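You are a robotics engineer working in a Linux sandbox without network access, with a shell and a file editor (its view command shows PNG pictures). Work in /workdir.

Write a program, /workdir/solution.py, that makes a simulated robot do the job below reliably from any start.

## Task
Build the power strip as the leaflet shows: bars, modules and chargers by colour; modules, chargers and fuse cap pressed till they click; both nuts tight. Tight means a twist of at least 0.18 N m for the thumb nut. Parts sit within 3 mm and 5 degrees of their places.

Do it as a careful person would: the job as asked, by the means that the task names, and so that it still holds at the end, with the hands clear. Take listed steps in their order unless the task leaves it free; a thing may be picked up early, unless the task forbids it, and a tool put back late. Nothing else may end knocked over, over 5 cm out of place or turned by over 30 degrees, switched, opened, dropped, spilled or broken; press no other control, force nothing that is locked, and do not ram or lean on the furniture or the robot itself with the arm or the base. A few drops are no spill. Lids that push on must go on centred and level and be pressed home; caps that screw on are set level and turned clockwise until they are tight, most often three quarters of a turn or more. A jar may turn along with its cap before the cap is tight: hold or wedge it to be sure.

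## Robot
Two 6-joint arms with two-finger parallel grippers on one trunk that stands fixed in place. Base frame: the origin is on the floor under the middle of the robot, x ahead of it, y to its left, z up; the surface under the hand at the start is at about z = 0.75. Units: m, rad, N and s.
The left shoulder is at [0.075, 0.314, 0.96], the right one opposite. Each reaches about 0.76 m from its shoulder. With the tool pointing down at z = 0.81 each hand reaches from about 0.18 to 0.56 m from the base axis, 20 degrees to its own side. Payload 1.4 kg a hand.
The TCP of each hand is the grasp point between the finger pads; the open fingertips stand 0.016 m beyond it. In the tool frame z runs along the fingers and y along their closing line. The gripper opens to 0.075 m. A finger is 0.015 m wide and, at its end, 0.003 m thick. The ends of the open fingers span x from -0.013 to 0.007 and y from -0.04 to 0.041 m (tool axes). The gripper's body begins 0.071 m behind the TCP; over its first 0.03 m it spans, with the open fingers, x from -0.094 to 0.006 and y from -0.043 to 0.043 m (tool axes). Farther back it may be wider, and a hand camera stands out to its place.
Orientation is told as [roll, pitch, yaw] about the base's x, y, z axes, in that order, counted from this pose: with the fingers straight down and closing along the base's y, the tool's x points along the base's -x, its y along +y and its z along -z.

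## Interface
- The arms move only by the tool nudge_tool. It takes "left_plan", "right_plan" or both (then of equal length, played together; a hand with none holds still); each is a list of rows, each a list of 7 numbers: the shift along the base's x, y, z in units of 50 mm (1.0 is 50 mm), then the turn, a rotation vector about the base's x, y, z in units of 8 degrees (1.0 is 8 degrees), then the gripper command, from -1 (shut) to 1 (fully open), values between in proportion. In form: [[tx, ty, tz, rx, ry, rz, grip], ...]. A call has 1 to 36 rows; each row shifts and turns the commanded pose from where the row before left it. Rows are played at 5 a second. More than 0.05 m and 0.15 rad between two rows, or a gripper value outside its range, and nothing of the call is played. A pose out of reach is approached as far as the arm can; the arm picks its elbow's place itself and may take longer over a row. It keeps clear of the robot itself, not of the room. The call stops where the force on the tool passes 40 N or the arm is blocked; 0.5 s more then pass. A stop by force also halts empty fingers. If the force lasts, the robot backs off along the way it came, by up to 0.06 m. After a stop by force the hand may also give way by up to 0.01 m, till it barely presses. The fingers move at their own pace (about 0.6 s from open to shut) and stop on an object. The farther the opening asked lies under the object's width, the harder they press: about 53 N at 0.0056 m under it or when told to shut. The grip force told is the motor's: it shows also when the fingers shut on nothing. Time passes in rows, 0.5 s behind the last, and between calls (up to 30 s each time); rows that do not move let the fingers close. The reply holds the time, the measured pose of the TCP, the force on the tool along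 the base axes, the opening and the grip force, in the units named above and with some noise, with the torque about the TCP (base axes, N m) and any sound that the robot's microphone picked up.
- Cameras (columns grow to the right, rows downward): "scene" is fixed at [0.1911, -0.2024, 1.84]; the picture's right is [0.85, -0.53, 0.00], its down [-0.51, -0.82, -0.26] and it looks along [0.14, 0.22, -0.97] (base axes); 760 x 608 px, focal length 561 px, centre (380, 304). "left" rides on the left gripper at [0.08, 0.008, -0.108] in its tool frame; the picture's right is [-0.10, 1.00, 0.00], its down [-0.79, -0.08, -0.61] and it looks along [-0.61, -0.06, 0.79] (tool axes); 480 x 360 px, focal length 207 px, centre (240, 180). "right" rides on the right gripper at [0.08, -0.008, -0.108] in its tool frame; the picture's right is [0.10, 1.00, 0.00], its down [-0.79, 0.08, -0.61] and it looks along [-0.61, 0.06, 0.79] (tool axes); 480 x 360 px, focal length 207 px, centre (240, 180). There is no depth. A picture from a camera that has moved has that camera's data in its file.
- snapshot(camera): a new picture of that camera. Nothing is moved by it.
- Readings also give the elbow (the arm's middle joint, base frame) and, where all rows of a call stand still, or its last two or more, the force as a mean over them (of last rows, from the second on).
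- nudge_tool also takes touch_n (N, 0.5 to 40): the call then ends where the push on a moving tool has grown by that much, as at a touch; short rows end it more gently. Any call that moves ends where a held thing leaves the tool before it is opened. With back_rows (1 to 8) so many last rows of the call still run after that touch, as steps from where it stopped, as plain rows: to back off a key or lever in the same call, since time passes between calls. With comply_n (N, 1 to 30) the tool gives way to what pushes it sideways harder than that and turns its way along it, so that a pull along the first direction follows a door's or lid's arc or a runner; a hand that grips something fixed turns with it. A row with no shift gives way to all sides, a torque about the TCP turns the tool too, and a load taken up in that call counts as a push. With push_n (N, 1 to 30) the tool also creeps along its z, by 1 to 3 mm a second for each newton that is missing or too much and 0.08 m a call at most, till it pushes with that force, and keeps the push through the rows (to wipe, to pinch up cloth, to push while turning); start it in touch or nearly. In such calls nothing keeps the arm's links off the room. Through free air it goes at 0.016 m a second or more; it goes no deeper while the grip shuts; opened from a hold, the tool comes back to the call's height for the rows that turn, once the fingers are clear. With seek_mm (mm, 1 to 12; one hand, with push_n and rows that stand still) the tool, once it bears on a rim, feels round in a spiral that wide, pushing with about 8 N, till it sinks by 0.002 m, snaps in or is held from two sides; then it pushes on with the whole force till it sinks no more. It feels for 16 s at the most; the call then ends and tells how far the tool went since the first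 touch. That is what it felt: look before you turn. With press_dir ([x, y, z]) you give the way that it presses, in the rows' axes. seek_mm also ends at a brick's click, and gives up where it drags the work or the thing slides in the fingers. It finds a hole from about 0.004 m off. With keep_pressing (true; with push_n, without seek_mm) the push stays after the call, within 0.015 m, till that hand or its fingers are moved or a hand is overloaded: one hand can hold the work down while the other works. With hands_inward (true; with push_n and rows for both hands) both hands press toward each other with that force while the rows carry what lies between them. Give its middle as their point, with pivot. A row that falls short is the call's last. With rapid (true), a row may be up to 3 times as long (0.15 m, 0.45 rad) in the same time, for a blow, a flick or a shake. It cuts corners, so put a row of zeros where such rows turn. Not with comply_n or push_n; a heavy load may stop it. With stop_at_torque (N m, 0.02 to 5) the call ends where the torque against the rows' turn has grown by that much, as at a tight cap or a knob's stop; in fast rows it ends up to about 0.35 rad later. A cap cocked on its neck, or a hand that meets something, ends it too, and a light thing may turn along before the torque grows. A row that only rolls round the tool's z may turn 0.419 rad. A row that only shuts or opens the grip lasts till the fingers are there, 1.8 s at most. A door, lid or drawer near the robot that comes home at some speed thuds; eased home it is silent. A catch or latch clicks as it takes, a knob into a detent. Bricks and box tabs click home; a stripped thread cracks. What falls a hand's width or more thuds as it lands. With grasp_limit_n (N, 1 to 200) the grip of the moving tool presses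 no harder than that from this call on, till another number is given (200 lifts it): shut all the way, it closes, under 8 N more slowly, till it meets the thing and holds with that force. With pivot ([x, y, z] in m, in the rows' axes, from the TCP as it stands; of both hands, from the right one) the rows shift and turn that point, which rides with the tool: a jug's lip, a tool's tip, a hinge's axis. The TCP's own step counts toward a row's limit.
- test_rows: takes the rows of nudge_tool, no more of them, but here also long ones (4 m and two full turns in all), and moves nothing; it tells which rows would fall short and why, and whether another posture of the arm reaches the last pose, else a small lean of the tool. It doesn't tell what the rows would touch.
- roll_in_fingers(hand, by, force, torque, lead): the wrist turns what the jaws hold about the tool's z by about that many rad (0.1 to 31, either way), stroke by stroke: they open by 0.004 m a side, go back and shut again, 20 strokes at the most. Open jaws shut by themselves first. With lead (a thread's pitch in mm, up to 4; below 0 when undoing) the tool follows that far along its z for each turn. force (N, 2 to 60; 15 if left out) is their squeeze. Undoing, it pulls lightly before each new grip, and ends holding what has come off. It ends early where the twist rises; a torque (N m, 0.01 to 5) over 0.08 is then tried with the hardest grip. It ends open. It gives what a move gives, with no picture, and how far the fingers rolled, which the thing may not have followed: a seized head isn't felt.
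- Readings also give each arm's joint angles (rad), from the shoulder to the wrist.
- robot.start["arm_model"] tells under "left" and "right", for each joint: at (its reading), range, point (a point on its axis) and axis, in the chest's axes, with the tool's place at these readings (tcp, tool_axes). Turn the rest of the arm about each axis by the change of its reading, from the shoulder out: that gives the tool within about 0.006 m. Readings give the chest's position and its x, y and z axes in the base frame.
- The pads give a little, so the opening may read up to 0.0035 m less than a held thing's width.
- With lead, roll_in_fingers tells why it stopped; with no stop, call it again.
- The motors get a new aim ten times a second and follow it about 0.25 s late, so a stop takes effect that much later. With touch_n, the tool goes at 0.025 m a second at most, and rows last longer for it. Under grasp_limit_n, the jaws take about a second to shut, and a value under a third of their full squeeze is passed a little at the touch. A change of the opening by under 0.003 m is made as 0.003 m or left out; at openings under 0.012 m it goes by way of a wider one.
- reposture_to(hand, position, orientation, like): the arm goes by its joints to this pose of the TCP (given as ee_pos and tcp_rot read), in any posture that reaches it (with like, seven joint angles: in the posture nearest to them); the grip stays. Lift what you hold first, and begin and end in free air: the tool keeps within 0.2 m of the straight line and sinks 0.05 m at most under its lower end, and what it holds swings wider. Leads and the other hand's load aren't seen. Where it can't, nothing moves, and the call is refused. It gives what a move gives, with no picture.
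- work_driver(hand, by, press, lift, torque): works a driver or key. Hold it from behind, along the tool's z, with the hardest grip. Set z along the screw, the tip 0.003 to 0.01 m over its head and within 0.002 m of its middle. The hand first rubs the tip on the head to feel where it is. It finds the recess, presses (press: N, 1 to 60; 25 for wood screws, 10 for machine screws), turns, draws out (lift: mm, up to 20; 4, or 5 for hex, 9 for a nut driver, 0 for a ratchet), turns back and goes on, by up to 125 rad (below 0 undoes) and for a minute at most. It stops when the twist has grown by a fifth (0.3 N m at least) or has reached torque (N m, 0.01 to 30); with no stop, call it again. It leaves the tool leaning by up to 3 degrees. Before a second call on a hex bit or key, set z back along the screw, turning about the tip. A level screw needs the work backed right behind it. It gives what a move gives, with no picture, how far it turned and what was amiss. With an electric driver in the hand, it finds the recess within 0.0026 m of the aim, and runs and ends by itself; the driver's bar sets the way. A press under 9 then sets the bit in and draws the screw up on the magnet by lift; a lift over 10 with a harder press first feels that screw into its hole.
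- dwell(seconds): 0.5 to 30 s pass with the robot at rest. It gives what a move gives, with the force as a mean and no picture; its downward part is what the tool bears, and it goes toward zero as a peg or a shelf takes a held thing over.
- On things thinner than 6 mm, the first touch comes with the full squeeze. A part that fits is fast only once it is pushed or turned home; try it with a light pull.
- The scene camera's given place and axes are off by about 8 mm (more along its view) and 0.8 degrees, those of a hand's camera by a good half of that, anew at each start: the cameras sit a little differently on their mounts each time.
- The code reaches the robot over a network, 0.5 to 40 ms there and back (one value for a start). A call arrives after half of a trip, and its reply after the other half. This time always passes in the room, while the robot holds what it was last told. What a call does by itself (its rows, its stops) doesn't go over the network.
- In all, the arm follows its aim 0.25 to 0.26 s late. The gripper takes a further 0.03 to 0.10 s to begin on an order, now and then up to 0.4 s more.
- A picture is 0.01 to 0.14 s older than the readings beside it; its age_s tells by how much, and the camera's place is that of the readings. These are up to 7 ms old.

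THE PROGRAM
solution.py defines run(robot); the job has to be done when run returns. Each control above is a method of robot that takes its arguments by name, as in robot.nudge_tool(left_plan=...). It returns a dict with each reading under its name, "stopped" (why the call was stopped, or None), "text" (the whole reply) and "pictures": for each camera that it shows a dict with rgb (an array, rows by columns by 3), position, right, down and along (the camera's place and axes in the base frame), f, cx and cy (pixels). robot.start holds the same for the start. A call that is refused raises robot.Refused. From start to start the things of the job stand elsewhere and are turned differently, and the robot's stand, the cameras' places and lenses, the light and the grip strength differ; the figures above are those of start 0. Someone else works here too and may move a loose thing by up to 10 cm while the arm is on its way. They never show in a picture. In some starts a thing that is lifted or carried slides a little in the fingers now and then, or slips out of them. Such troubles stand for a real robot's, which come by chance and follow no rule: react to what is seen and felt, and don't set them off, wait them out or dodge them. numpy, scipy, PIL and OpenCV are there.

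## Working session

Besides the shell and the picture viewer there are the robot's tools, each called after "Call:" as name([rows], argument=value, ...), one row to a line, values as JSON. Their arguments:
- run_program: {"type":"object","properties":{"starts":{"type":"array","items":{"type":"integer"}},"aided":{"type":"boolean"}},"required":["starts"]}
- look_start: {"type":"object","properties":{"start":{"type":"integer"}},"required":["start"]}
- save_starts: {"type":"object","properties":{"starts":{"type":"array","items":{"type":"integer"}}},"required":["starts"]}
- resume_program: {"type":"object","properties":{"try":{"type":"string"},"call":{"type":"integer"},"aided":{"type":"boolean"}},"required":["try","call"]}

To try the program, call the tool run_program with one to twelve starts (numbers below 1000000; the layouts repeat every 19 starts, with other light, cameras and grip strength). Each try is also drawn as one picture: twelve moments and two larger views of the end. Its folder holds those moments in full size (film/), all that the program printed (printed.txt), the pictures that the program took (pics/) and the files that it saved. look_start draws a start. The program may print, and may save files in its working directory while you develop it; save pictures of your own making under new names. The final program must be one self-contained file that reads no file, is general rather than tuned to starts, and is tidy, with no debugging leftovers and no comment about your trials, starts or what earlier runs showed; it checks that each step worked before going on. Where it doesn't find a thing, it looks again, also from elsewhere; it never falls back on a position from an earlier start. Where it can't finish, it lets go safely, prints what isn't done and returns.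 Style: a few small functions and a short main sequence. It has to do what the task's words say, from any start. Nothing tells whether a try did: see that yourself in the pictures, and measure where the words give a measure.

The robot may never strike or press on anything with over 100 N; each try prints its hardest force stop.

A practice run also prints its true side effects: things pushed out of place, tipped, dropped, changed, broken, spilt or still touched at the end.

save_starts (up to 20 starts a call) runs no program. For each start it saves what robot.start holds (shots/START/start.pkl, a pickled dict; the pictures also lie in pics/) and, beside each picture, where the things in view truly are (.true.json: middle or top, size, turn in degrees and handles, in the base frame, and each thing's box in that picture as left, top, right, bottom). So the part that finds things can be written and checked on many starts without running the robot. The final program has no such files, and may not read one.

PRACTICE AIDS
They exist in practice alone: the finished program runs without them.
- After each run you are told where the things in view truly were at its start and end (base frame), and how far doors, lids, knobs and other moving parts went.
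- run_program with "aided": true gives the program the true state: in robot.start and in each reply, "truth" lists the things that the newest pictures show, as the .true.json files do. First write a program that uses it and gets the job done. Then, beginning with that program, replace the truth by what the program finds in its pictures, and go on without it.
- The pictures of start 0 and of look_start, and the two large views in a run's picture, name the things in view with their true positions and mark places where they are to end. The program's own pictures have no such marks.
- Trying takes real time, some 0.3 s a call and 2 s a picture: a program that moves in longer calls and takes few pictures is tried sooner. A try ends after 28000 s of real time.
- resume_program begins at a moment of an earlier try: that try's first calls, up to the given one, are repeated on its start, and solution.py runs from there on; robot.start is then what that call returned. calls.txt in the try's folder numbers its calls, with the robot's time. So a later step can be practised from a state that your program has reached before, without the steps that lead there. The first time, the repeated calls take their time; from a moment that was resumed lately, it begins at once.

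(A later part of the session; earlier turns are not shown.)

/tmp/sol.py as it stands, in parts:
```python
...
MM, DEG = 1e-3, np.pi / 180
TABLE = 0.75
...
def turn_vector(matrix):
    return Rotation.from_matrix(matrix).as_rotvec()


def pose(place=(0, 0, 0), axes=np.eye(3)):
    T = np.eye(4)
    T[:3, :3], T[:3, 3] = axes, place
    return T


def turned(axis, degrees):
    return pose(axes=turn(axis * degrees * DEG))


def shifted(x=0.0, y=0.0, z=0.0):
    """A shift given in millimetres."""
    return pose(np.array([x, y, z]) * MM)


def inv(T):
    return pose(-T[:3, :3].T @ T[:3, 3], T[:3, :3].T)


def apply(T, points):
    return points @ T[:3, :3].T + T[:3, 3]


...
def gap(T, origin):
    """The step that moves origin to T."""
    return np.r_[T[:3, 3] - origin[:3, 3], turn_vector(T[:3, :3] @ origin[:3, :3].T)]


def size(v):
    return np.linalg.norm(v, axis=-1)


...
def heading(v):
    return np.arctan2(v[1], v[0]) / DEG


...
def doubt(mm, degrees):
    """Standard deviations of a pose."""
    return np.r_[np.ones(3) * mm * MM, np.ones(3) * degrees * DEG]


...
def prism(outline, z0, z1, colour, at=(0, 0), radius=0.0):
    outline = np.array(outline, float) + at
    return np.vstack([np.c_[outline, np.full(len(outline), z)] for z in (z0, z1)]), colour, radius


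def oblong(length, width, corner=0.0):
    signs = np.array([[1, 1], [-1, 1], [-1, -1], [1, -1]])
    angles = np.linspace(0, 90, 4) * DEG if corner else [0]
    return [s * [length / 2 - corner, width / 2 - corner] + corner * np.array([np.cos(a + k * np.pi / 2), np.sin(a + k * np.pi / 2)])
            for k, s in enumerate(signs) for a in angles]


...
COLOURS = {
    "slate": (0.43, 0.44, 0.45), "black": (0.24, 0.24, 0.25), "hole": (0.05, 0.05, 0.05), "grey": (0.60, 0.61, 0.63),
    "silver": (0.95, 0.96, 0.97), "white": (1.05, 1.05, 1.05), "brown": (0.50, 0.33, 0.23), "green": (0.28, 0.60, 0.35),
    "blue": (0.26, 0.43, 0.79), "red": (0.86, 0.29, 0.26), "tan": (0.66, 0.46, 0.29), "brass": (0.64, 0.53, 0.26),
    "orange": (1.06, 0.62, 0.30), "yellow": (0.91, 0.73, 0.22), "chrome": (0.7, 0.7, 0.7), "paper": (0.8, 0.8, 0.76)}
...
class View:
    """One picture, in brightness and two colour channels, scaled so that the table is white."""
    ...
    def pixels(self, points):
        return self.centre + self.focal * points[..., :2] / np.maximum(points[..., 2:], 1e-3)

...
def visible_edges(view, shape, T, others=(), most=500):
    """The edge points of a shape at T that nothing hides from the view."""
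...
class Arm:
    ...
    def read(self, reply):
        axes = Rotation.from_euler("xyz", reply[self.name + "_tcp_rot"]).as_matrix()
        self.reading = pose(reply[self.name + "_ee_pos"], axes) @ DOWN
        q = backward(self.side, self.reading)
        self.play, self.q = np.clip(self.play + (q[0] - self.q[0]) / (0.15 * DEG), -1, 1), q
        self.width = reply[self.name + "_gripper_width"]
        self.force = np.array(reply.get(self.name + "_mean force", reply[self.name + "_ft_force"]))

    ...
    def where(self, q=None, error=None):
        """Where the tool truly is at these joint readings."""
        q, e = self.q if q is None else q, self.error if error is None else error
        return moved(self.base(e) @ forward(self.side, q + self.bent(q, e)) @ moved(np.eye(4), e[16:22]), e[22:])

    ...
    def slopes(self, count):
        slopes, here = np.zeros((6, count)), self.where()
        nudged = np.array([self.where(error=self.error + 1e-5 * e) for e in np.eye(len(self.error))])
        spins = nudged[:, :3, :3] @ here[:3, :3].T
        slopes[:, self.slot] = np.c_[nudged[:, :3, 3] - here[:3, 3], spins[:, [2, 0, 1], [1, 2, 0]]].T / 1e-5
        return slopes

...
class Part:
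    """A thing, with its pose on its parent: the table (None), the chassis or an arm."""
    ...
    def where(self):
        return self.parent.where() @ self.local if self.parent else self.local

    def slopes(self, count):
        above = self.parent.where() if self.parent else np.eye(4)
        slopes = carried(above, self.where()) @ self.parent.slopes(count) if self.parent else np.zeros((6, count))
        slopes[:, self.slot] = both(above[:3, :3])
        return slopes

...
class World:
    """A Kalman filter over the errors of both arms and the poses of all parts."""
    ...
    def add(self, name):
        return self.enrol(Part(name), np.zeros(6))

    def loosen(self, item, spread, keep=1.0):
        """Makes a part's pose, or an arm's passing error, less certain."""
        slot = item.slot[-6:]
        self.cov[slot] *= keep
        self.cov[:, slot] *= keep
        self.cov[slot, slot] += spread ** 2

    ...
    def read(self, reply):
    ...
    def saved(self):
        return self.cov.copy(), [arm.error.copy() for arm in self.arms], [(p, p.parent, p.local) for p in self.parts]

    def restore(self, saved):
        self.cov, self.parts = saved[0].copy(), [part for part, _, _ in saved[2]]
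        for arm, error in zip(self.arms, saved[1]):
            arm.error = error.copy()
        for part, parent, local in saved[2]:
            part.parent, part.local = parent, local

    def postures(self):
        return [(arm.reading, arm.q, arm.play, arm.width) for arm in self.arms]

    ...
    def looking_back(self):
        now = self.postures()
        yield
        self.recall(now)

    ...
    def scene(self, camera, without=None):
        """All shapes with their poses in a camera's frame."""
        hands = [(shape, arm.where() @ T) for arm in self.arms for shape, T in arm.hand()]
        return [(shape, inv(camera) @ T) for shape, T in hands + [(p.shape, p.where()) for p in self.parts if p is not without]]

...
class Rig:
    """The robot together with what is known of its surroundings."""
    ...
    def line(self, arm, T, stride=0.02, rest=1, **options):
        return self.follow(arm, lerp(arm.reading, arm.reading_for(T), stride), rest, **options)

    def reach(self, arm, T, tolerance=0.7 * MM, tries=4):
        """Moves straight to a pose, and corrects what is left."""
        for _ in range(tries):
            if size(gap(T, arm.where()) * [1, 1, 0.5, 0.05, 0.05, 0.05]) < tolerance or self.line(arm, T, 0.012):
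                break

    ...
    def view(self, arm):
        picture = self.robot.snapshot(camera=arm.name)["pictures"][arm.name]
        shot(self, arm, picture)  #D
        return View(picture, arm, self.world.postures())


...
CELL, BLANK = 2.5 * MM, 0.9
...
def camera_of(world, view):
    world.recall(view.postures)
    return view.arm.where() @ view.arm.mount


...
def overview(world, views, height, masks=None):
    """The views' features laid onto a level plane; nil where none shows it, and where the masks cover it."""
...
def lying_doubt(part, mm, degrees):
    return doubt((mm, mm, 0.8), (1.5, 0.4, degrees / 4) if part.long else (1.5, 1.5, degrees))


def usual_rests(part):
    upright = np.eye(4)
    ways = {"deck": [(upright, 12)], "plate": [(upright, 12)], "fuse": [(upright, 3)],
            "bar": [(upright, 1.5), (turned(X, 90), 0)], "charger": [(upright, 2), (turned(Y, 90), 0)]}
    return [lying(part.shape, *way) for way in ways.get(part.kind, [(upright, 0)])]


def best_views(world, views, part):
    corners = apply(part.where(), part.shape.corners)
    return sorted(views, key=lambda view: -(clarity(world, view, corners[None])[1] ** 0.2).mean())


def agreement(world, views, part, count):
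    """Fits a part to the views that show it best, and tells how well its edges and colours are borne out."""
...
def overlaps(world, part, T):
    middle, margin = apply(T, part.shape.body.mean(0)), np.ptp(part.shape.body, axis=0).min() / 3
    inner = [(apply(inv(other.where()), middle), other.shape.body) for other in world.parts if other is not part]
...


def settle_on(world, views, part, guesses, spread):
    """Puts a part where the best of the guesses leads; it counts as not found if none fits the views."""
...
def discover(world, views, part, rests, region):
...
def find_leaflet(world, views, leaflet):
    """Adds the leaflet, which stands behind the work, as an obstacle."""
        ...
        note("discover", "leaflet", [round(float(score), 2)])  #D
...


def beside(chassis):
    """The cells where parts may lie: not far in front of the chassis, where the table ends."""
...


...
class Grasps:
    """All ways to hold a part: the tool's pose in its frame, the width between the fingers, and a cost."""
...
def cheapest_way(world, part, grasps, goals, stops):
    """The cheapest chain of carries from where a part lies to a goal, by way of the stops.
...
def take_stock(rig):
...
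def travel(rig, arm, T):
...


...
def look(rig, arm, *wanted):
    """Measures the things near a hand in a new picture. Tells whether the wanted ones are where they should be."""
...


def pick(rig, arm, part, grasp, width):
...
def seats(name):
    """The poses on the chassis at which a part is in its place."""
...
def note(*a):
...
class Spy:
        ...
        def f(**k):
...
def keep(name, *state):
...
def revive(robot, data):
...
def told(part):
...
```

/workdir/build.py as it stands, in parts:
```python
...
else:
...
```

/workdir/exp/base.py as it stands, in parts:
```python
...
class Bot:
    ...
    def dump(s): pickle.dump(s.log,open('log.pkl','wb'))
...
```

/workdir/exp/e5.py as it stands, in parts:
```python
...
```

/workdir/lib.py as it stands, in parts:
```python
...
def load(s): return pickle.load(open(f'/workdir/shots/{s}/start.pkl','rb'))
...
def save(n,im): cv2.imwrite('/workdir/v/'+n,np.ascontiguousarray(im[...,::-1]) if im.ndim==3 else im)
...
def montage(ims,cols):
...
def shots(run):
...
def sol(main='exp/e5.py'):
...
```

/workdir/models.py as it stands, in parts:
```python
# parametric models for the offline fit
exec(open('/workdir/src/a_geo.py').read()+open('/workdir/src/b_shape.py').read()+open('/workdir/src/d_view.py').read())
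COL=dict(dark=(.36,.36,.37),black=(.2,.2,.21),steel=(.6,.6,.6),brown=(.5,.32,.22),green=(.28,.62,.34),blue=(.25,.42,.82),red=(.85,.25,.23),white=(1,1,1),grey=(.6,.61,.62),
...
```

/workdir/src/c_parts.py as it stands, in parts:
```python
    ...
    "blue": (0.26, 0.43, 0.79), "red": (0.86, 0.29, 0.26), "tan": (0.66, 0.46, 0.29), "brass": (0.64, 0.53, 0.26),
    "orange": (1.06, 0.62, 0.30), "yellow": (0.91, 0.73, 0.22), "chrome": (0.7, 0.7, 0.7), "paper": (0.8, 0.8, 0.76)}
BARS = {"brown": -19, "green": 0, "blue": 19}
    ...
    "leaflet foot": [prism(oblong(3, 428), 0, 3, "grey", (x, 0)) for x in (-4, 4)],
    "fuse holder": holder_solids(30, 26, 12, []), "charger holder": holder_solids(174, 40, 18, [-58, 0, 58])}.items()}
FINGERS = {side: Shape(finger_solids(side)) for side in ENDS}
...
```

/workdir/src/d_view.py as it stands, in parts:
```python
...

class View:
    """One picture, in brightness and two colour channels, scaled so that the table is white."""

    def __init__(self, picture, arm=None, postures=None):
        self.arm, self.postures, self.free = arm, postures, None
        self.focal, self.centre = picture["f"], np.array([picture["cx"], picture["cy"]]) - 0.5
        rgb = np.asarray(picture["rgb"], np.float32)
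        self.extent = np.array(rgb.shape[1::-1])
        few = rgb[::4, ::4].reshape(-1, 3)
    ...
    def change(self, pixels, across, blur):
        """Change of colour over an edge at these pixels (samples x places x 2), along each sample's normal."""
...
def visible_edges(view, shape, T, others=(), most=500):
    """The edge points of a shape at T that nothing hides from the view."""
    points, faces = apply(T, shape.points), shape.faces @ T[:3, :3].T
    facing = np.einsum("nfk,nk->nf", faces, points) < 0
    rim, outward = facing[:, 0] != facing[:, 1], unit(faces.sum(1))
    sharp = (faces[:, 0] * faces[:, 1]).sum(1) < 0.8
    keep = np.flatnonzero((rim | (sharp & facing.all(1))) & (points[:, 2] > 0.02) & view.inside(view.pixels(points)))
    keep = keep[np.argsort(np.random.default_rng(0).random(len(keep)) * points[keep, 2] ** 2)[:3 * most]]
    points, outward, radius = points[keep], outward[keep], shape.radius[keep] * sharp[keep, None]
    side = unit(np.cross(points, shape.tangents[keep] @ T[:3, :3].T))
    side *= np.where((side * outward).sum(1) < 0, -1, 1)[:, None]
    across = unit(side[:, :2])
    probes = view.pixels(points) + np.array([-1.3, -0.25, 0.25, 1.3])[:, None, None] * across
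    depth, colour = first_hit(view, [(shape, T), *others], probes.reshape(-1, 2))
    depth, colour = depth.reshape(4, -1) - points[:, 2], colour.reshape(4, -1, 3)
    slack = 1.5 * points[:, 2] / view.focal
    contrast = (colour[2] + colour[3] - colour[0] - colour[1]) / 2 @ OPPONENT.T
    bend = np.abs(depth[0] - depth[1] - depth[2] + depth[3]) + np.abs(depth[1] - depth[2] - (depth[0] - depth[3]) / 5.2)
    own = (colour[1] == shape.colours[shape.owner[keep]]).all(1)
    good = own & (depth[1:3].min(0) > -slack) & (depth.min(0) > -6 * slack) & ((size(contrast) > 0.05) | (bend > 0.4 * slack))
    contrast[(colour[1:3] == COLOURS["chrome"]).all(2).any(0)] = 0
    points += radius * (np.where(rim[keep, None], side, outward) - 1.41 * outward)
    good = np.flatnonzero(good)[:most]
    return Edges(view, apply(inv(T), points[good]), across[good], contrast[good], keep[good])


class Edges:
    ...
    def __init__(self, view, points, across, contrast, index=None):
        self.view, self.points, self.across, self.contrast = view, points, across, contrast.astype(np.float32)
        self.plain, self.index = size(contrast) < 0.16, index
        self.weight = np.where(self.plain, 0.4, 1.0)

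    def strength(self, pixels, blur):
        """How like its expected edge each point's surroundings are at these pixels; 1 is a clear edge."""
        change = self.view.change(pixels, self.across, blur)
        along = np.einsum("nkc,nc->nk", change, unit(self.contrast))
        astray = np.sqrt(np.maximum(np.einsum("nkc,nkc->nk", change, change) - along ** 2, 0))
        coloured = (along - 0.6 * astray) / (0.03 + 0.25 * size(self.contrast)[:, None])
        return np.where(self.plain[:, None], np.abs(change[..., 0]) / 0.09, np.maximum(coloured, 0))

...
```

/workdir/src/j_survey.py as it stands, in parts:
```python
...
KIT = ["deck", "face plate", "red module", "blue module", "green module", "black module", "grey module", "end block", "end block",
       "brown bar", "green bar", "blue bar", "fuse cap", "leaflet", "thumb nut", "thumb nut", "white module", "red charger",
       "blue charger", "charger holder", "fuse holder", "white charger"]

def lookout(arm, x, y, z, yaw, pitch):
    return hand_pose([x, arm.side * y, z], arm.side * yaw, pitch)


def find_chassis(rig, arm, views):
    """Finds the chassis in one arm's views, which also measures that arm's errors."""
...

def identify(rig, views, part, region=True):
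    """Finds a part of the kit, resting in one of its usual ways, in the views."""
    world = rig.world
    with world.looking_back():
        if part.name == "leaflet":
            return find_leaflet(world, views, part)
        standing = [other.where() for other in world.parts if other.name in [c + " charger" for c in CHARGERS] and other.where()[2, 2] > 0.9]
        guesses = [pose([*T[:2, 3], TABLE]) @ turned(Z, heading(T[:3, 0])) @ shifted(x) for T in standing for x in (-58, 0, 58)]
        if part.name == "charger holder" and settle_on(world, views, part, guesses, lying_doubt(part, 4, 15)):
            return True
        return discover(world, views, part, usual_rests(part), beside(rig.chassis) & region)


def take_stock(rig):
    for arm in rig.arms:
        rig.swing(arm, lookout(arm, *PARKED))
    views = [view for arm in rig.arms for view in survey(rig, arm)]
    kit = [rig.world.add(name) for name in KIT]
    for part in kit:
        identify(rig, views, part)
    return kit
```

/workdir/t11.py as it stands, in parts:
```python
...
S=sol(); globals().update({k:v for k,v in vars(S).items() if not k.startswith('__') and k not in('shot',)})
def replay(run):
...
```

Call:
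run_program(starts=[21], aided=true)

```text
start 21: the program crashed; ended at 130 s after 50 calls; force stops 0; side effects: none; picture: runs/009_start21/film.png
truly, at the start (base frame, m): strip chassis middle [0.388, -0.029, 0.784], turned -87.0 degrees; brown bus bar middle [0.496, 0.162, 0.761], turned -87.0 degrees; green bus bar middle [0.529, 0.164, 0.761], turned -87.0 degrees; blue bus bar middle [0.463, 0.16, 0.761], turned -87.0 degrees; module deck middle [0.541, -0.195, 0.766], turned -94.0 degrees; face plate middle [0.253, -0.08, 0.764], turned -82.0 degrees; end block middle [0.358, -0.256, 0.761], turned -93.0 degrees; end block middle [0.331, -0.453, 0.76], turned 4.0 degrees; cartridge fuse middle [0.398, 0.307, 0.769], turned -87.0 degrees; fuse module middle [0.246, 0.267, 0.766], turned -74.0 degrees; lamp module middle [0.314, 0.272, 0.765], turned -81.0 degrees; white socket module middle [0.227, 0.366, 0.764], turned 22.0 degrees; red socket module middle [0.399, 0.227, 0.764], turned -87.0 degrees; blue socket module middle [0.248, 0.178, 0.764], turned 59.0 degrees; usb module middle [0.414, 0.467, 0.764], turned 73.0 degrees; thumb nut middle [0.296, -0.369, 0.758], turned -33.0 degrees
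truly, at the end (base frame, m): strip chassis middle [0.388, -0.029, 0.784], turned -87.0 degrees; brown bus bar middle [0.496, 0.162, 0.761], turned -87.0 degrees; green bus bar middle [0.529, 0.164, 0.761], turned -87.0 degrees; blue bus bar middle [0.463, 0.16, 0.761], turned -87.0 degrees; module deck middle [0.541, -0.195, 0.766], turned -94.0 degrees; face plate middle [0.253, -0.08, 0.764], turned -82.0 degrees; end block middle [0.358, -0.256, 0.761], turned -93.0 degrees; end block middle [0.331, -0.453, 0.76], turned 4.0 degrees; fuse module middle [0.246, 0.267, 0.766], turned -74.0 degrees; lamp module middle [0.314, 0.272, 0.765], turned -81.0 degrees; white socket module middle [0.227, 0.366, 0.764], turned 22.0 degrees; red socket module middle [0.399, 0.227, 0.764], turned -87.0 degrees; blue socket module middle [0.248, 0.178, 0.764], turned 59.0 degrees; usb module middle [0.414, 0.467, 0.764], turned 73.0 degrees; thumb nut middle [0.296, -0.369, 0.758], turned -33.0 degrees; thumb nut middle [0.438, -0.291, 0.758], turned -173.0 degrees
[]
Traceback (most recent call last):
  File "solution.py", line 1325, in run
    pick(rig,arm,part,G.poses[g],G.widths[g]); keep('picked',rig,kit,arm,part,S[end])
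    ~~~~^^^^^^^^^^^^^^^^^^^^^^^^^^^^^^^^^^^^^
  File "solution.py", line 1234, in pick
    raise Trouble("it is not where it was")
<run_path>.Trouble: it is not where it was
```

```bash
cd /workdir && sed -n '/KEEP/,$p' runs/009_start21/log.txt | cut -c1-250
cat >> lib.py <<'EOF'
def world_of(S,d,run):
    """rebuild the world as it was when the shot was taken"""
    w=S.World(load(int(run.split('start')[1].split('_')[0])%19))
    w.parts=[S.Part(p['name']) for p in d['parts']]
    for a,s in zip(w.arms,d['arms']):
        a.__dict__.update(s); a.held=None if s['held'] is None else w.parts[s['held']]
    for p,s in zip(w.parts,d['parts']):
        p.local,p.slot,p.parent=s['local'],s['slot'],None if s['parent'] is None else (w.arms+w.parts)[s['parent']]
    w.cov=d['cov']; arm=w.arms[d['arm']=='right']
    return w,arm,S.View(d['pic'],arm,w.postures())
EOF
cat > sh.py <<'EOF'
#!/usr/bin/env python3
# sh.py run idx... [-s scale] [-c x0,y0,x1,y1] [-f (fit first)] [-n (no overlay)]
from lib import *
import sys,argparse,glob
ap=argparse.ArgumentParser(); ap.add_argument('run'); ap.add_argument('idx',nargs='+',type=int); ap.add_argument('-s',type=float,default=2); ap.add_argument('-c',default='0,0,480,360'); ap.add_argument('-f',action='store_true'); ap.add_argument('-n',action='store_true'); ap.add_argument('-k',type=int,default=2)
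a=ap.parse_args(); S=sol(); S.note=lambda *x:print(*[(y/S.doubt(1,1)) if isinstance(y,np.ndarray) and y.shape==(6,) else y for y in x])
run=glob.glob('runs/'+a.run+'*')[0][5:]
sh=shots(run); x0,y0,x1,y1=map(int,a.c.split(',')); ims=[]
for i in a.idx:
    d=sh[i]; w,arm,v=world_of(S,d,run)
    if a.f:
        class R: world=w; view=staticmethod(lambda arm:v); chassis=w.parts[0]
        S.look(R,arm)
    im=cv2.warpAffine(d['pic']['rgb'],np.float32([[a.s,0,-x0*a.s],[0,a.s,-y0*a.s]]),(int((x1-x0)*a.s),int((y1-y0)*a.s)),flags=cv2.INTER_CUBIC)
    C=arm.where()@arm.mount
    for p in [] if a.n else w.parts:
        L=S.inv(C)@p.where(); e=S.visible_edges(v,p.shape,L,w.scene(C,p))
        for u in (v.pixels(S.apply(L,e.points))-[x0,y0])*a.s: cv2.circle(im,tuple(np.round(u*8).astype(int)),5,(0,255,255) if p is arm.held else (255,0,255),-1,cv2.LINE_AA,3)
    cv2.putText(im,'%d #%d'%(i%len(sh),d['call']),(4,14),0,.5,(255,255,0))
    ims.append(im)
save('a.png',montage(ims,min(a.k,len(ims))))
EOF
export OMP_NUM_THREADS=1 OPENBLAS_NUM_THREADS=1; python3 sh.py 009 -1 -f
```

```text
KEEP 48 stock
way brown bar 3.1648 [(0, 280, 3)] 4 2
route left 18 0.0 0.0457
#49 130.1 l 20  at [498.  166.6 812.7] lag [ 1.2 -0.9 -1.8] F [-3.1  0.9 -0. ] w 28.0
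#50 shot 22 left
see left brown bar 242 0.47 False [0. 0. 0. 0. 0. 0.]
see left green bar 153 0.46 False [0. 0. 0. 0. 0. 0.]
see left blue bar 286 0.55 True [-8.2  0.6  0.4 -0.1 -0.5 -0. ]
see left brown bar 242 0.47 False [0. 0. 0. 0. 0. 0.]
see left green bar 153 0.46 False [0. 0. 0. 0. 0. 0.]
see left blue bar 286 0.55 True [-8.2  0.6  0.4 -0.1 -0.5 -0. ]
```

View /workdir/v/a.png

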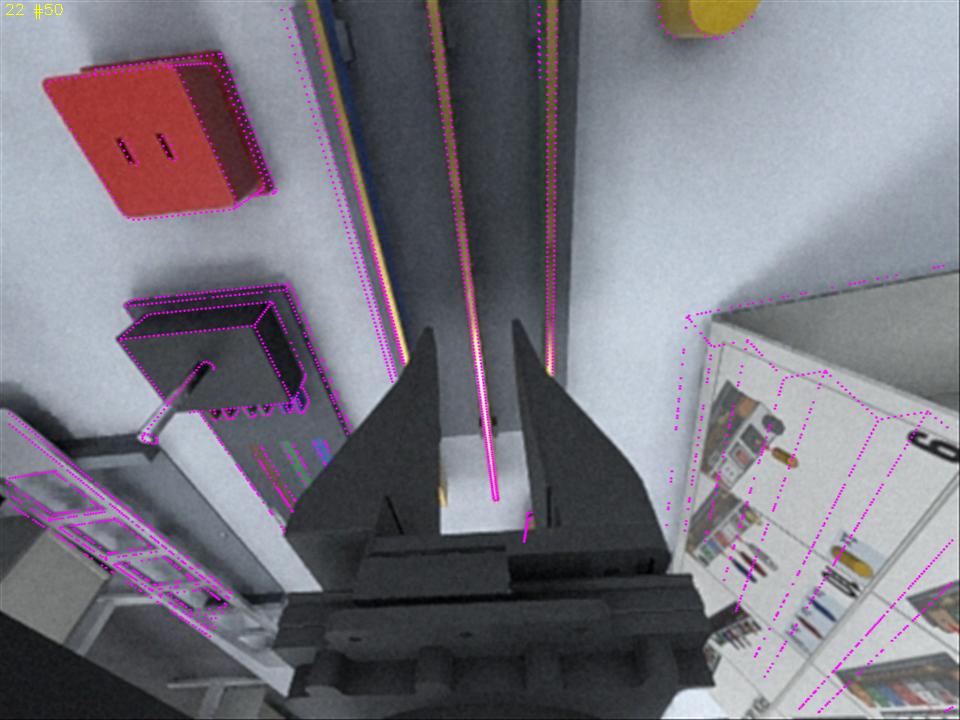

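```bash
cd /workdir && export OMP_NUM_THREADS=1 OPENBLAS_NUM_THREADS=1; cat > t19.py <<'EOF'
from t11 import *
def orth(w,v,T,hx,hy,z,res=.5):
    g=np.stack(np.meshgrid(np.arange(-hx,hx,res),np.arange(hy,-hy,-res)),-1)
    P=apply(T,np.dstack([g,np.zeros(g.shape[:2])])*MM); P[...,2]=TABLE+z*MM
    px=np.float32(v.pixels(apply(inv(camera_of(w,v)),P)))
    im=(np.clip(cv2.remap(v.rgb,px,None,cv2.INTER_CUBIC)*.9,0,1)**.7*255).astype(np.uint8)
    for x in range(-hx//10*10,hx,10): cv2.line(im,(int((x+hx)/res),0),(int((x+hx)/res),12 if x%50==0 else 5),(255,0,0))
    for y in range(-hy//10*10,hy,10): cv2.line(im,(0,int((hy-y)/res)),(12 if y%50==0 else 5,int((hy-y)/res)),(255,0,0))
    return im
if __name__=='__main__':
    w,views,tr=pickle.load(open('/tmp/w_008_start30.pkl','rb'))
    ims=[]
    for n,dy in (('blue bar',33),('deck',0),('face plate',0)):
        p=[p for p in w.parts if p.name==n][0]
        T=pose(p.where()[:3,3])@turned(Z,(heading(p.where()[:3,0])%180)-180)@shifted(0,dy)
        ims+=[orth(w,v,T,200,70,2) for v in best_views(w,views,p)[:2]]
    save('a.png',montage(ims,2))
EOF
python3 t19.py
```

```text
(no output)
```

View /workdir/v/a.png

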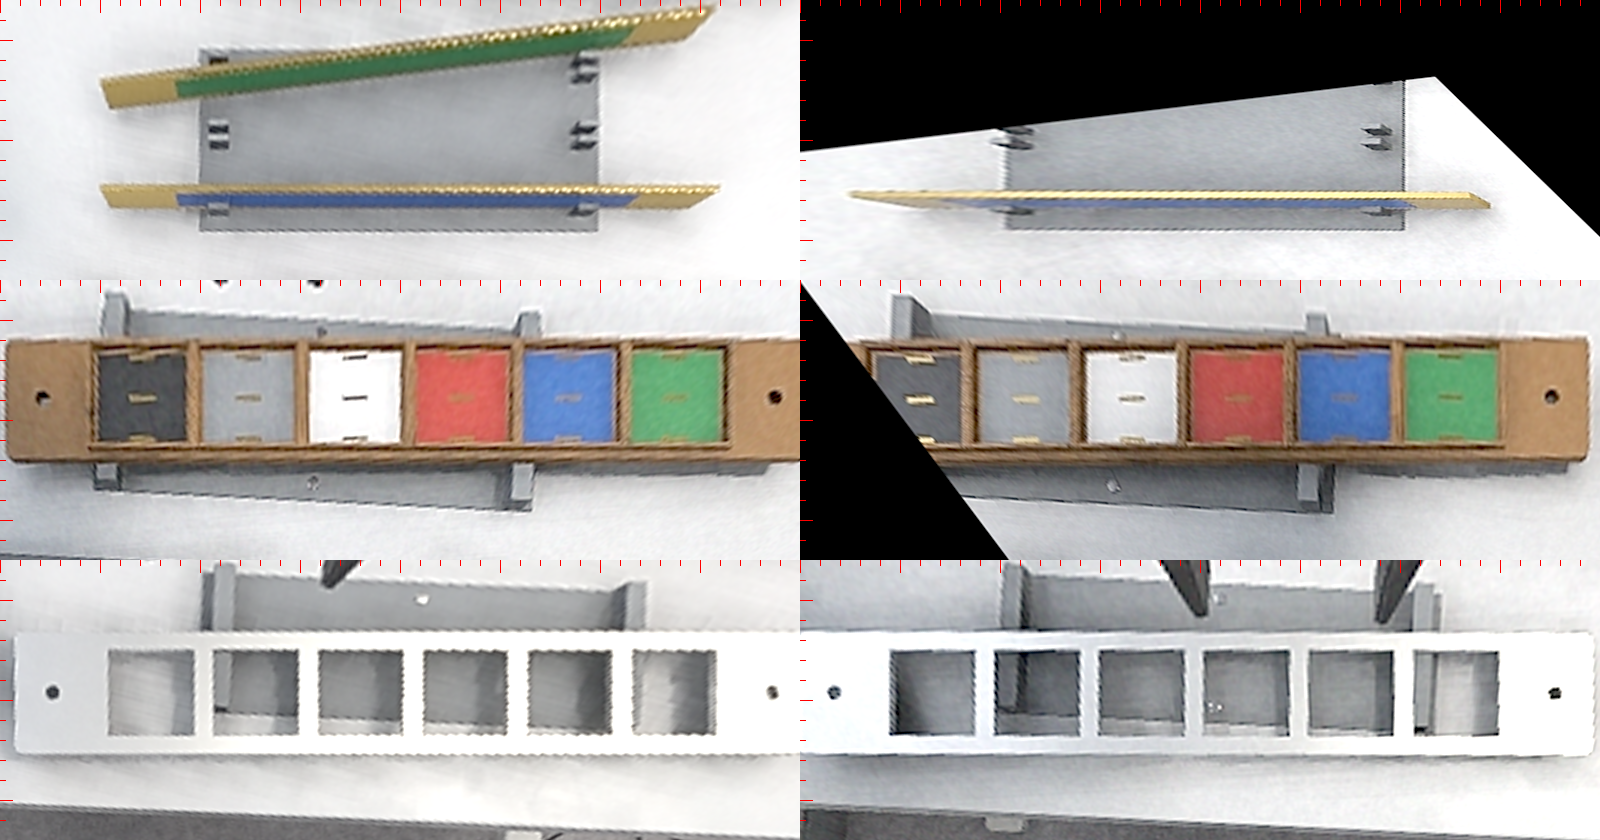

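```bash
cd /workdir && export OMP_NUM_THREADS=1 OPENBLAS_NUM_THREADS=1; python3 - <<'EOF'
p='/workdir/src/c_parts.py'; s=open(p).read()
s=s.replace('''    "fuse holder": holder''','''    "stand": [prism(oblong(220, 90), 0, 2, "steel")] + [prism(oblong(10, 90), 2, 12, "steel", (end * 100, 0)) for end in ENDS],
    "rack": [prism(oblong(200, 90), 0, 2, "steel")] + [prism(oblong(10, 3), 2, 10, "steel", (end * 90, y + side * 3.7))
                                                       for end in ENDS for side in ENDS for y in (-33, 0, 33)],
    "fuse holder": holder''')
s=s.replace('"paper": (0.8, 0.8, 0.76)}','"paper": (0.8, 0.8, 0.76),\n    "steel": (0.52, 0.53, 0.55)}')
open(p,'w').write(s)
p='/workdir/src/j_survey.py'; s=open(p).read()
a=s.index('KIT = ['); b=s.index('def lookout')
s=s[:a]+'''KIT = ["deck", "face plate", "stand", "stand", "rack", "red module", "blue module", "green module", "black module", "grey module",
       "end block", "end block", "brown bar", "green bar", "blue bar", "fuse cap", "leaflet", "thumb nut", "thumb nut",
       "white module", "red charger", "blue charger", "charger holder", "fuse holder", "white charger"]


'''+s[b:]
a=s.index('def identify'); b=s.index('def take_stock')
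s=s[:a]+'''def supports(world, part):
    """Where a stand or holder may be, to judge by the things that rest on it."""
    kinds, offsets = {"stand": (("deck", "plate"), (-45, -15, 15, 45)), "charger holder": (("charger",), (-58, 0, 58))}.get(part.name, ((), ()))
    resting = [other.where() for other in world.parts if other.kind in kinds and other.where()[2, 2] > 0.9]
    guesses = [pose([*T[:2, 3], TABLE]) @ turned(Z, heading(T[:3, 0])) @ shifted(x) for T in resting for x in offsets]
    return [T for T in guesses if not overlaps(world, part, T)]


def identify(rig, views, part, region=True):
    """Finds a part of the kit, resting in one of its usual ways, in the views."""
    world = rig.world
    with world.looking_back():
        if part.name == "leaflet":
            return find_leaflet(world, views, part)
        return (settle_on(world, views, part, supports(world, part), doubt((10, 10, 0.5), (0.3, 0.3, 4)))
                or discover(world, views, part, usual_rests(part), beside(rig.chassis) & region))


'''+s[b:]
s=s.replace('''    for part in kit:
        identify(rig, views, part)
''','''    for part in kit * 2:
        if part not in rig.world.parts:
            identify(rig, views, part)
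''')
open(p,'w').write(s)
EOF
cat > t12.py <<'EOF'
from t11 import *
LOG=[]
S.note=lambda *a:LOG.append(a)
nm=S._nm
def calib(run,verbose=True):
    w,views,tr=replay(run); t0=time.time(); views=views[:22]
    class rig: world=w; chassis=w.add('chassis')
    for arm in w.arms:
        mine=[v for v in views if v.arm is arm]
        if len(mine)>11: mine=mine[3:]
        find_chassis(rig,arm,mine[:8]); agreement(w,mine[8:],rig.chassis,3)
    ch=rig.chassis
    if verbose: print(run,'err',(ch.where()[:2,3]-tr[0]['centre'][:2])*1e3,round(turn_vector(ch.where()[:3,:3])[2]/DEG,1),tr[0]['yaw'],round(time.time()-t0,1))
    return rig,w,views,tr
def full(run,verbose=False):
    rig,w,views,tr=calib(run); t0=time.time(); info={}; top=beside(w.parts[0])
    for p in [w.add(n) for n in KIT]*2:
        if p in w.parts: continue
        LOG.clear(); t=time.time(); identify(rig,views,p)
        g=[round(float(a[3]),2) for a in LOG if a[0]=='guess'] or [1]
        info[p]=([a[2][:4] for a in LOG if a[0]=='discover'],g,round(time.time()-t,1))
        if p not in w.parts: print('  MISSING',p.name,info[p][0],max(g))
    off=w.parts[0].where()[:2,3]-tr[0]['centre'][:2]; print('  off',off*1e3,round(time.time()-t0))
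    for p in w.parts[1:]:
        c=apply(p.where(),(p.shape.low+p.shape.high)/2)-[*off,0]
        m=sorted([t for t in tr if nm(t['name'])==p.name],key=lambda t:size(c-t['centre']))
        yaw=np.arctan2(p.where()[1,0],p.where()[0,0])/DEG
        e=(c-m[0]['centre'])*1e3 if m else None; ey=(yaw-m[0]['yaw']+90)%180-90 if m and p.kind not in('nut','cap','charger') else 0
        if verbose or (m and (len(m)>1 or p.kind!='nut') and (size(e)>7 or abs(ey)>4)) or max(info[p][1])<.66: print('  ',p.name,c*1e3,e,round(ey),info[p][0],max(info[p][1]),np.argmax(info[p][1]))
    a=np.ascontiguousarray(np.uint8(np.clip(overview(w,views,TABLE+.005)[::-1,::-1,[0,0,0]]/.6+BLANK,0,1)*220)); a[~top[::-1,::-1],1]//=2
    for p in w.parts:
        c=apply(p.where(),p.shape.corners); cv2.polylines(a,[cv2.convexHull(np.int32(np.c_[599.5-(c[:,1]+.73)/CELL,359.5-(c[:,0]-.08)/CELL]))],True,(255,0,0))
    save(f'det_{run}.png',a)
    pickle.dump((w,views,tr),open(f'/tmp/w_{run}.pkl','wb')) if [v.slopes.clear() for v in views] else 0
    return w,views,tr
if __name__=='__main__':
    import glob
    import io,contextlib
    from multiprocessing import Pool
    def one(run):
        with contextlib.redirect_stdout(io.StringIO()) as f: full(run,len(sys.argv)==2)
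        return f.getvalue()
    for o in Pool(2).imap(one,sys.argv[1:] or sorted(r[5:] for r in glob.glob('runs/00[89]_*'))): print(o,end='',flush=True)
EOF
sed -i 's/; views=views\[:22\]/; views=views[:22] if run>"009" else views/' t12.py
timeout 570 python3 t12.py
```

```text
008_start24 err [15.4 -2.6] -87.2 -87.0 10.7
  MISSING rack [[0.25, 0.24, 0.23, 0.23]] 0.39
  MISSING blue bar [[0.45, 0.43, 0.41, 0.41], [0.73, 0.27, 0.23, 0.23]] 0.47
  MISSING rack [[0.26, 0.24, 0.23, 0.22]] 0.39
  MISSING blue bar [[0.46, 0.43, 0.41, 0.41], [0.72, 0.16, 0.16, 0.14]] 0.46
  off [15.6 -1.2] 60
   stand [432.2 -84.9 756.2] None 0 [] 0.51 0
   fuse cap [749.4 222.4 761.5] None 0 [[0.86, 0.54, 0.34, 0.34]] 0.61 0
   thumb nut [ 666.9 -528.3  757.5] [ 3.9 -7.3 -0.5] 0 [[0.78, 0.5, 0.48, 0.48]] 0.65 0
   red charger [ 517.1 -359.8  781.5] None 0 [[0.81, 0.08, 0.08, 0.07], [0.54, 0.53, 0.48, 0.48]] 0.6 0
008_start25 err [-4.1  4.3] -86.5 -87.0 10.6
  MISSING rack [[0.4, 0.39, 0.38, 0.36]] 0.35
  MISSING rack [[0.41, 0.39, 0.38, 0.37]] 0.35
  off [-7.3  8. ] 58
   stand [330.4  14.5 756.4] None 0 [] 0.5 1
   green module [300.5 505.6 764. ] [-7.5 -0.4 -0. ] 1 [[0.84, 0.1, 0.09, 0.08]] 0.78 0
   end block [ 459.4 -488.8  759.3] [ 8.4 -3.8 -0.7] 1 [[0.92, 0.9, 0.38, 0.19]] 0.99 0
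   blue bar [511.3 212.3 760.3] [-1.7  2.3 -0.7] 1 [[0.46, 0.42, 0.41, 0.4], [0.52, 0.26, 0.24, 0.24]] 0.58 0
   thumb nut [ 535.9 -382.3  758.2] [ 6.9 -2.3  0.2] 0 [[0.82, 0.53, 0.5, 0.49]] 0.81 0
008_start27 err [-3.8 -1.8] -88.5 -88.0 11.0
  MISSING rack [[0.27, 0.27, 0.27, 0.27]] 0.33
  MISSING rack [[0.27, 0.27, 0.27, 0.27]] 0.5
  off [-4.5 -6.4] 55
   stand [330.5 -74.4 755.6] None 0 [] 0.57 1
   blue bar [513.9 110.8 759.8] [ 0.9  0.8 -1.2] 0 [[0.46, 0.44, 0.42, 0.41], [0.56, 0.29, 0.27, 0.25]] 0.55 2
008_start28 err [ 9.  -2.5] -87.3 -87.0 11.0
  MISSING rack [[0.43, 0.41, 0.41, 0.35]] 0.44
  MISSING rack [[0.41, 0.4, 0.4, 0.4]] 0.35
  off [12.5 -5.3] 58
   stand [362.9  15.  756. ] None 0 [] 0.54 1
   blue bar [564.8 209.9 760.5] [ 1.8 -0.1 -0.5] 0 [[0.44, 0.43, 0.42, 0.41], [0.74, 0.28, 0.23, 0.23]] 0.56 10
   blue charger [ 467.8 -317.5  781.8] None 0 [[0.75, 0.12, 0.06, 0.05], [0.5, 0.49, 0.08, 0.08]] 0.6 0
   fuse holder [501.6 358.5 755.8] None 0 [[0.47, 0.44, 0.39, 0.36]] 0.65 0
008_start29 err [6.  0.7] -87.1 -87.0 9.6
  MISSING rack [[0.47, 0.42, 0.4, 0.4]] 0.43
  MISSING rack [[0.47, 0.41, 0.41, 0.41]] 0.4
  off [ 5.9 -1.6] 52
   stand [380.6 115.  756.2] None 0 [] 0.51 2
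   blue bar [563.3 310.3 760.2] [ 0.3  0.3 -0.8] 0 [[0.44, 0.41, 0.41, 0.39], [0.76, 0.3, 0.28, 0.28]] 0.52 10
   blue charger [ 509.1 -214.8  759.9] None 0 [[0.82, 0.1, 0.09, 0.09], [0.95, 0.94, 0.1, 0.1]] 0.64 1
008_start30 err [3.7 1.3] -86.9 -87.0 9.0
  MISSING rack [[0.31, 0.3, 0.3, 0.3]] 0.49
  off [ 2.  -1.7] 50
008_start33 err [-1.   2.2] -87.0 -87.0 8.7
  MISSING rack [[0.41, 0.4, 0.3, 0.29]] 0.46
  MISSING rack [[0.43, 0.42, 0.41, 0.29]] 0.46
  off [ 1.9 -3. ] 53
   stand [313.5 -85.4 756. ] None 0 [] 0.53 2
   blue bar [514.2 110.9 760.1] [ 1.2  0.9 -0.9] 0 [[0.43, 0.41, 0.4, 0.4], [0.58, 0.31, 0.28, 0.28]] 0.55 8
008_start36 err [0.3 4.1] -86.3 -87.0 8.4
  MISSING rack [[0.36, 0.35, 0.31, 0.31]] 0.39
  MISSING rack [[0.36, 0.34, 0.33, 0.3]] 0.4
  off [-1.3  5.6] 52
   deck [ 518.4 -288.3  767.5] [ 2.4 -1.3  1.5] 1 [[0.95, 0.46, 0.41, 0.4]] 0.58 0
   end block [ 279.9 -550.2  759.5] [ 3.9 -6.2 -0.5] 0 [[0.81, 0.59, 0.15, 0.13]] 0.85 0
   blue bar [460.8 112.5 760.1] [-2.2  2.5 -0.9] 0 [[0.51, 0.42, 0.4, 0.39], [0.42, 0.28, 0.23, 0.23]] 0.53 0
   thumb nut [ 726.  -212.5  757.7] [ 7.   3.5 -0.3] 0 [[0.79, 0.57, 0.54, 0.51]] 0.59 0
   blue charger [ 374.7 -417.7  781.3] None 0 [[0.75, 0.09, 0.07, 0.06], [0.61, 0.61, 0.06, 0.06]] 0.56 0
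008_start37 err [ 8.3 -0.3] -86.8 -87.0 10.1
  MISSING rack [[0.35, 0.34, 0.32, 0.32]] 0.45
  MISSING rack [[0.34, 0.32, 0.32, 0.32]] 0.45
  off [10.9 -3.6] 54
   stand [412.4 -34.5 755.7] None 0 [] 0.65 2
   blue bar [613.6 161.6 760.8] [ 0.6  1.6 -0.2] 0 [[0.43, 0.42, 0.41, 0.41], [0.8, 0.26, 0.22, 0.22]] 0.56 10
   thumb nut [ 573.4 -329.5  757.9] [-0.6 -2.5 -0.1] 0 [[0.66, 0.5, 0.48, 0.45]] 0.65 0
009_start21 err [3.4 0.7] -87.0 -87.0 9.0
  MISSING rack [[0.39, 0.38, 0.38, 0.37]] 0.46
  MISSING rack [[0.37, 0.37, 0.36, 0.36]] 0.47
  off [2.9 0.4] 53
   end block [ 357.6 -255.9  760.2] [-0.4  0.1 -0.8] 2 [[0.94, 0.34, 0.22, 0.21]] 0.63 0
   blue bar [463.1 161.  759.9] [ 0.1  1.  -1.1] 0 [[0.48, 0.42, 0.42, 0.42], [0.51, 0.3, 0.26, 0.25]] 0.58 2
```

```bash
cd /workdir && export OMP_NUM_THREADS=1 OPENBLAS_NUM_THREADS=1; python3 - <<'EOF'
p='/workdir/src/c_parts.py'; s=open(p).read()
a=s.index('    "stand": ['); b=s.index('    "fuse holder": holder')
s=s[:a]+s[b:]
s=s.replace(',\n    "steel": (0.52, 0.53, 0.55)}','}')
open(p,'w').write(s)
p='/workdir/src/j_survey.py'; s=open(p).read()
s=s.replace('"stand", "stand", "rack", ','')
a=s.index('def supports'); b=s.index('def identify')
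s=s[:a]+'''def holder_guesses(world):
    """Where the chargers' holder may be, to judge by those that stand in it."""
    standing = [part.where() for part in world.parts if part.kind == "charger" and part.where()[2, 2] > 0.9]
    return [pose([*T[:2, 3], TABLE]) @ turned(Z, heading(T[:3, 0])) @ shifted(x) for T in standing for x in (-58, 0, 58)]


'''+s[b:]
s=s.replace('''        return (settle_on(world, views, part, supports(world, part), doubt((10, 10, 0.5), (0.3, 0.3, 4)))
                or discover(world, views, part, usual_rests(part), beside(rig.chassis) & region))''','''        if part.name == "charger holder" and settle_on(world, views, part, holder_guesses(world), lying_doubt(part, 4, 15)):
            return True
        return discover(world, views, part, usual_rests(part), beside(rig.chassis) & region)''')
open(p,'w').write(s)
p='/workdir/src/d_view.py'; s=open(p).read()
s=s.replace('''        self.view, self.points, self.across, self.contrast = view, points, across, contrast.astype(np.float32)
        self.plain, self.index = size(contrast) < 0.16, index
''','''        self.view, self.points, self.across, self.plain, self.index = view, points, across, size(contrast) < 0.16, index
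        self.gain = np.float32(np.where(size(contrast[:, 1:])[:, None] > 0.14, [GAIN, 1, 1], 1))
        self.contrast = np.float32(contrast * self.gain)
''')
s=s.replace("change = self.view.change(pixels, self.across, blur)\n","change = self.view.change(pixels, self.across, blur) * self.gain[:, None]\n")
s=s.replace("class View:","GAIN = 0.3\n\n\nclass View:",1)
open(p,'w').write(s)
EOF
cat > t20.py <<'EOF'
from t11 import *
import glob,collections
from multiprocessing import Pool
S.note=lambda *a:0
GS=(1,.5,.3,.15)
def one(f):
    w,views,tr=pickle.load(open(f,'rb')); out=[]
    w.parts=[p for p in w.parts if p.name not in('stand','rack')]; b=w.saved()
    for p in w.parts:
        if np.ptp(p.shape.colours,axis=1).max()<.1: continue
        r=[]
        for S.GAIN in GS:
            w.restore(b); w.loosen(p,doubt(1,.3)); r.append(agreement(w,views,p,4))
        out.append((p.name,r))
    return out
D=collections.defaultdict(list)
for o in Pool(2).map(one,sorted(glob.glob('/tmp/w_00[89]*'))):
    for n,r in o: D[n].append(r)
np.set_printoptions(precision=2)
for n,r in D.items(): print(n.ljust(14),np.mean(r,0),np.min(r,0))
EOF
python3 t20.py; python3 sh.py 009 -1 -f
```

```text
chassis        [0.8  0.85 0.87 0.87] [0.76 0.82 0.82 0.83]
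deck           [0.7  0.73 0.77 0.79] [0.59 0.62 0.67 0.71]
red module     [0.81 0.76 0.73 0.73] [0.76 0.62 0.58 0.57]
blue module    [0.85 0.81 0.79 0.8 ] [0.82 0.74 0.7  0.7 ]
green module   [0.83 0.83 0.82 0.8 ] [0.8  0.73 0.72 0.74]
grey module    [0.86 0.86 0.86 0.86] [0.79 0.79 0.79 0.79]
end block      [0.93 0.94 0.94 0.95] [0.79 0.85 0.86 0.87]
brown bar      [0.8  0.84 0.85 0.86] [0.74 0.8  0.79 0.79]
green bar      [0.78 0.79 0.73 0.72] [0.72 0.67 0.58 0.58]
fuse cap       [0.89 0.95 0.95 0.95] [0.64 0.72 0.72 0.72]
red charger    [0.82 0.83 0.82 0.83] [0.73 0.71 0.63 0.63]
blue charger   [0.78 0.83 0.87 0.9 ] [0.71 0.77 0.81 0.78]
blue bar       [0.59 0.62 0.65 0.71] [0.52 0.56 0.62 0.65]
see left brown bar 242 0.46 False [0. 0. 0. 0. 0. 0.]
see left green bar 153 0.77 False [-1.   0.5 -0.5  0.1  0.1 -0. ]
see left blue bar 284 0.51 False [ 0.4  0.3 -0.1 -0.1 -0.   0. ]
```

```bash
cd /workdir && export OMP_NUM_THREADS=1 OPENBLAS_NUM_THREADS=1; python3 - <<'EOF'
p='/workdir/sh.py'; s=open(p).read()
s=s.replace('''        for u in (v.pixels(S.apply(L,e.points))-[x0,y0])*a.s: cv2.circle(im,tuple(np.round(u*8).astype(int)),5,(0,255,255) if p is arm.held else (255,0,255),-1,cv2.LINE_AA,3)''','''        if not len(e.points): continue
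        o,wt,_=e.offsets(L,1.5)
        for u,ok in zip((v.pixels(S.apply(L,e.points))-[x0,y0])*a.s,(wt>0)&(abs(o)<.9)): cv2.circle(im,tuple(np.round(u*8).astype(int)),5,(0,255,255) if ok else (255,0,255),-1,cv2.LINE_AA,3)''')
open(p,'w').write(s)
EOF
python3 sh.py 009 -1 -f -s 5 -c 140,0,320,200
```

```text
see left brown bar 242 0.46 False [0. 0. 0. 0. 0. 0.]
see left green bar 153 0.77 False [-1.   0.5 -0.5  0.1  0.1 -0. ]
see left blue bar 284 0.51 False [ 0.4  0.3 -0.1 -0.1 -0.   0. ]
```

View /workdir/v/a.png

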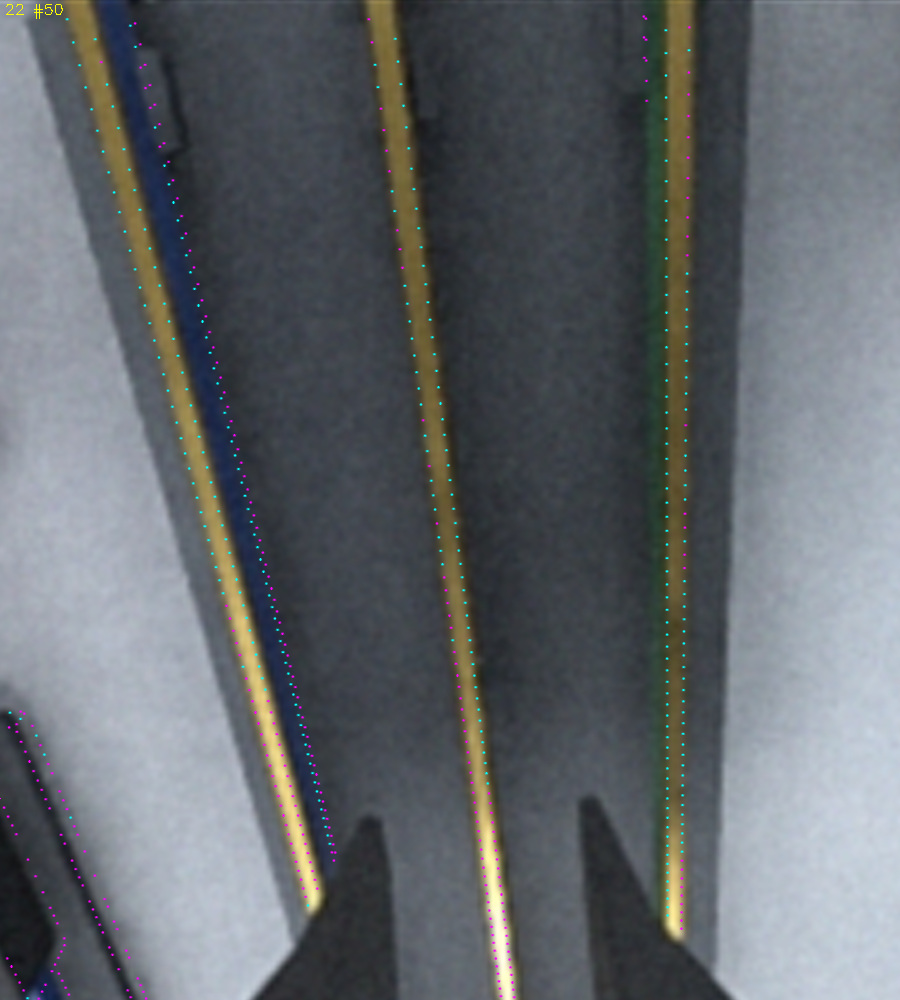

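```bash
cd /workdir && export OMP_NUM_THREADS=1 OPENBLAS_NUM_THREADS=1; python3 - <<'EOF'
p='/workdir/src/d_view.py'; s=open(p).read()
s=s.replace('''        self.gain = np.float32(np.where(size(contrast[:, 1:])[:, None] > 0.14, [GAIN, 1, 1], 1))
''','''        self.gain = np.ones(contrast.shape, np.float32)
        self.gain[:, 0] = np.where(size(contrast[:, 1:]) > 0.14, np.minimum(2 * np.abs(contrast[:, 0]), GAIN), 1)
''')
s=s.replace('''    points += radius *''','''    contrast[(colour[1:3] == COLOURS["brass"]).all(2).any(0), 0] = 0
    points += radius *''')
s=s.replace("GAIN = 0.3","GAIN = 0.5")
open(p,'w').write(s)
EOF
python3 t20.py; python3 sh.py 009 -1 -f
cat > exp/e6.py <<'EOF'
def run(robot):
    robot=Spy(robot)
    if _STATE: rig,kit=revive(robot,_STATE)[:2]
    else: rig=Rig(robot); kit=take_stock(rig); keep('stock',rig,kit)
    print([p.name for p in kit if p not in rig.world.parts])
    w=rig.world; ch=rig.chassis
    part=[p for p in kit if p.name=='brown bar'][0]
    G=Grasps(part); S=seats(part.name)
    cost,(arm,g,end)=cheapest_way(w,part,G,[ch.where()@s for s in S],[])
    pick(rig,arm,part,G.poses[g],G.widths[g]); keep('picked',rig,kit,arm,part,S[end])
    hand=lambda h: ch.where()@shifted(z=h)@S[end]@inv(part.local)
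    travel(rig,arm,hand(45)); look(rig,arm,part,ch); told(part); told(ch)
    rig.reach(arm,hand(26)); look(rig,arm,part,ch); told(part)
    rig.reach(arm,hand(24)); look(rig,arm,part,ch); told(part)
    note('off',gap(inv(ch.where())@part.where(),S[end]))
    keep('over',rig,kit,arm,part,S[end])
EOF
python3 build.py exp/e6.py '--state=runs/009_start21/state_48*'
```

```text
chassis        [0.87 0.87 0.87 0.88] [0.83 0.83 0.83 0.84]
deck           [0.72 0.74 0.77 0.79] [0.6  0.63 0.67 0.71]
red module     [0.81 0.76 0.73 0.73] [0.73 0.62 0.58 0.57]
blue module    [0.85 0.81 0.79 0.8 ] [0.82 0.74 0.7  0.7 ]
green module   [0.83 0.83 0.82 0.8 ] [0.8  0.73 0.72 0.74]
grey module    [0.86 0.86 0.86 0.86] [0.79 0.79 0.79 0.79]
end block      [0.94 0.94 0.94 0.95] [0.84 0.85 0.86 0.87]
brown bar      [0.84 0.84 0.84 0.84] [0.72 0.72 0.72 0.72]
green bar      [0.72 0.72 0.72 0.72] [0.61 0.61 0.61 0.61]
fuse cap       [0.94 0.95 0.95 0.95] [0.7  0.72 0.72 0.72]
red charger    [0.85 0.84 0.82 0.83] [0.81 0.71 0.63 0.63]
blue charger   [0.82 0.84 0.88 0.9 ] [0.77 0.8  0.81 0.78]
blue bar       [0.79 0.79 0.79 0.79] [0.75 0.75 0.75 0.75]
see left brown bar 242 0.81 False [-0.7  1.  -0.5 -0.2 -0.1  0. ]
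see left green bar 150 0.98 False [-0.5  0.5 -0.6  0.1  0.2  0. ]
see left blue bar 281 0.79 False [ 0.4 -0.3  0.3 -0.  -0.2 -0.1]
```

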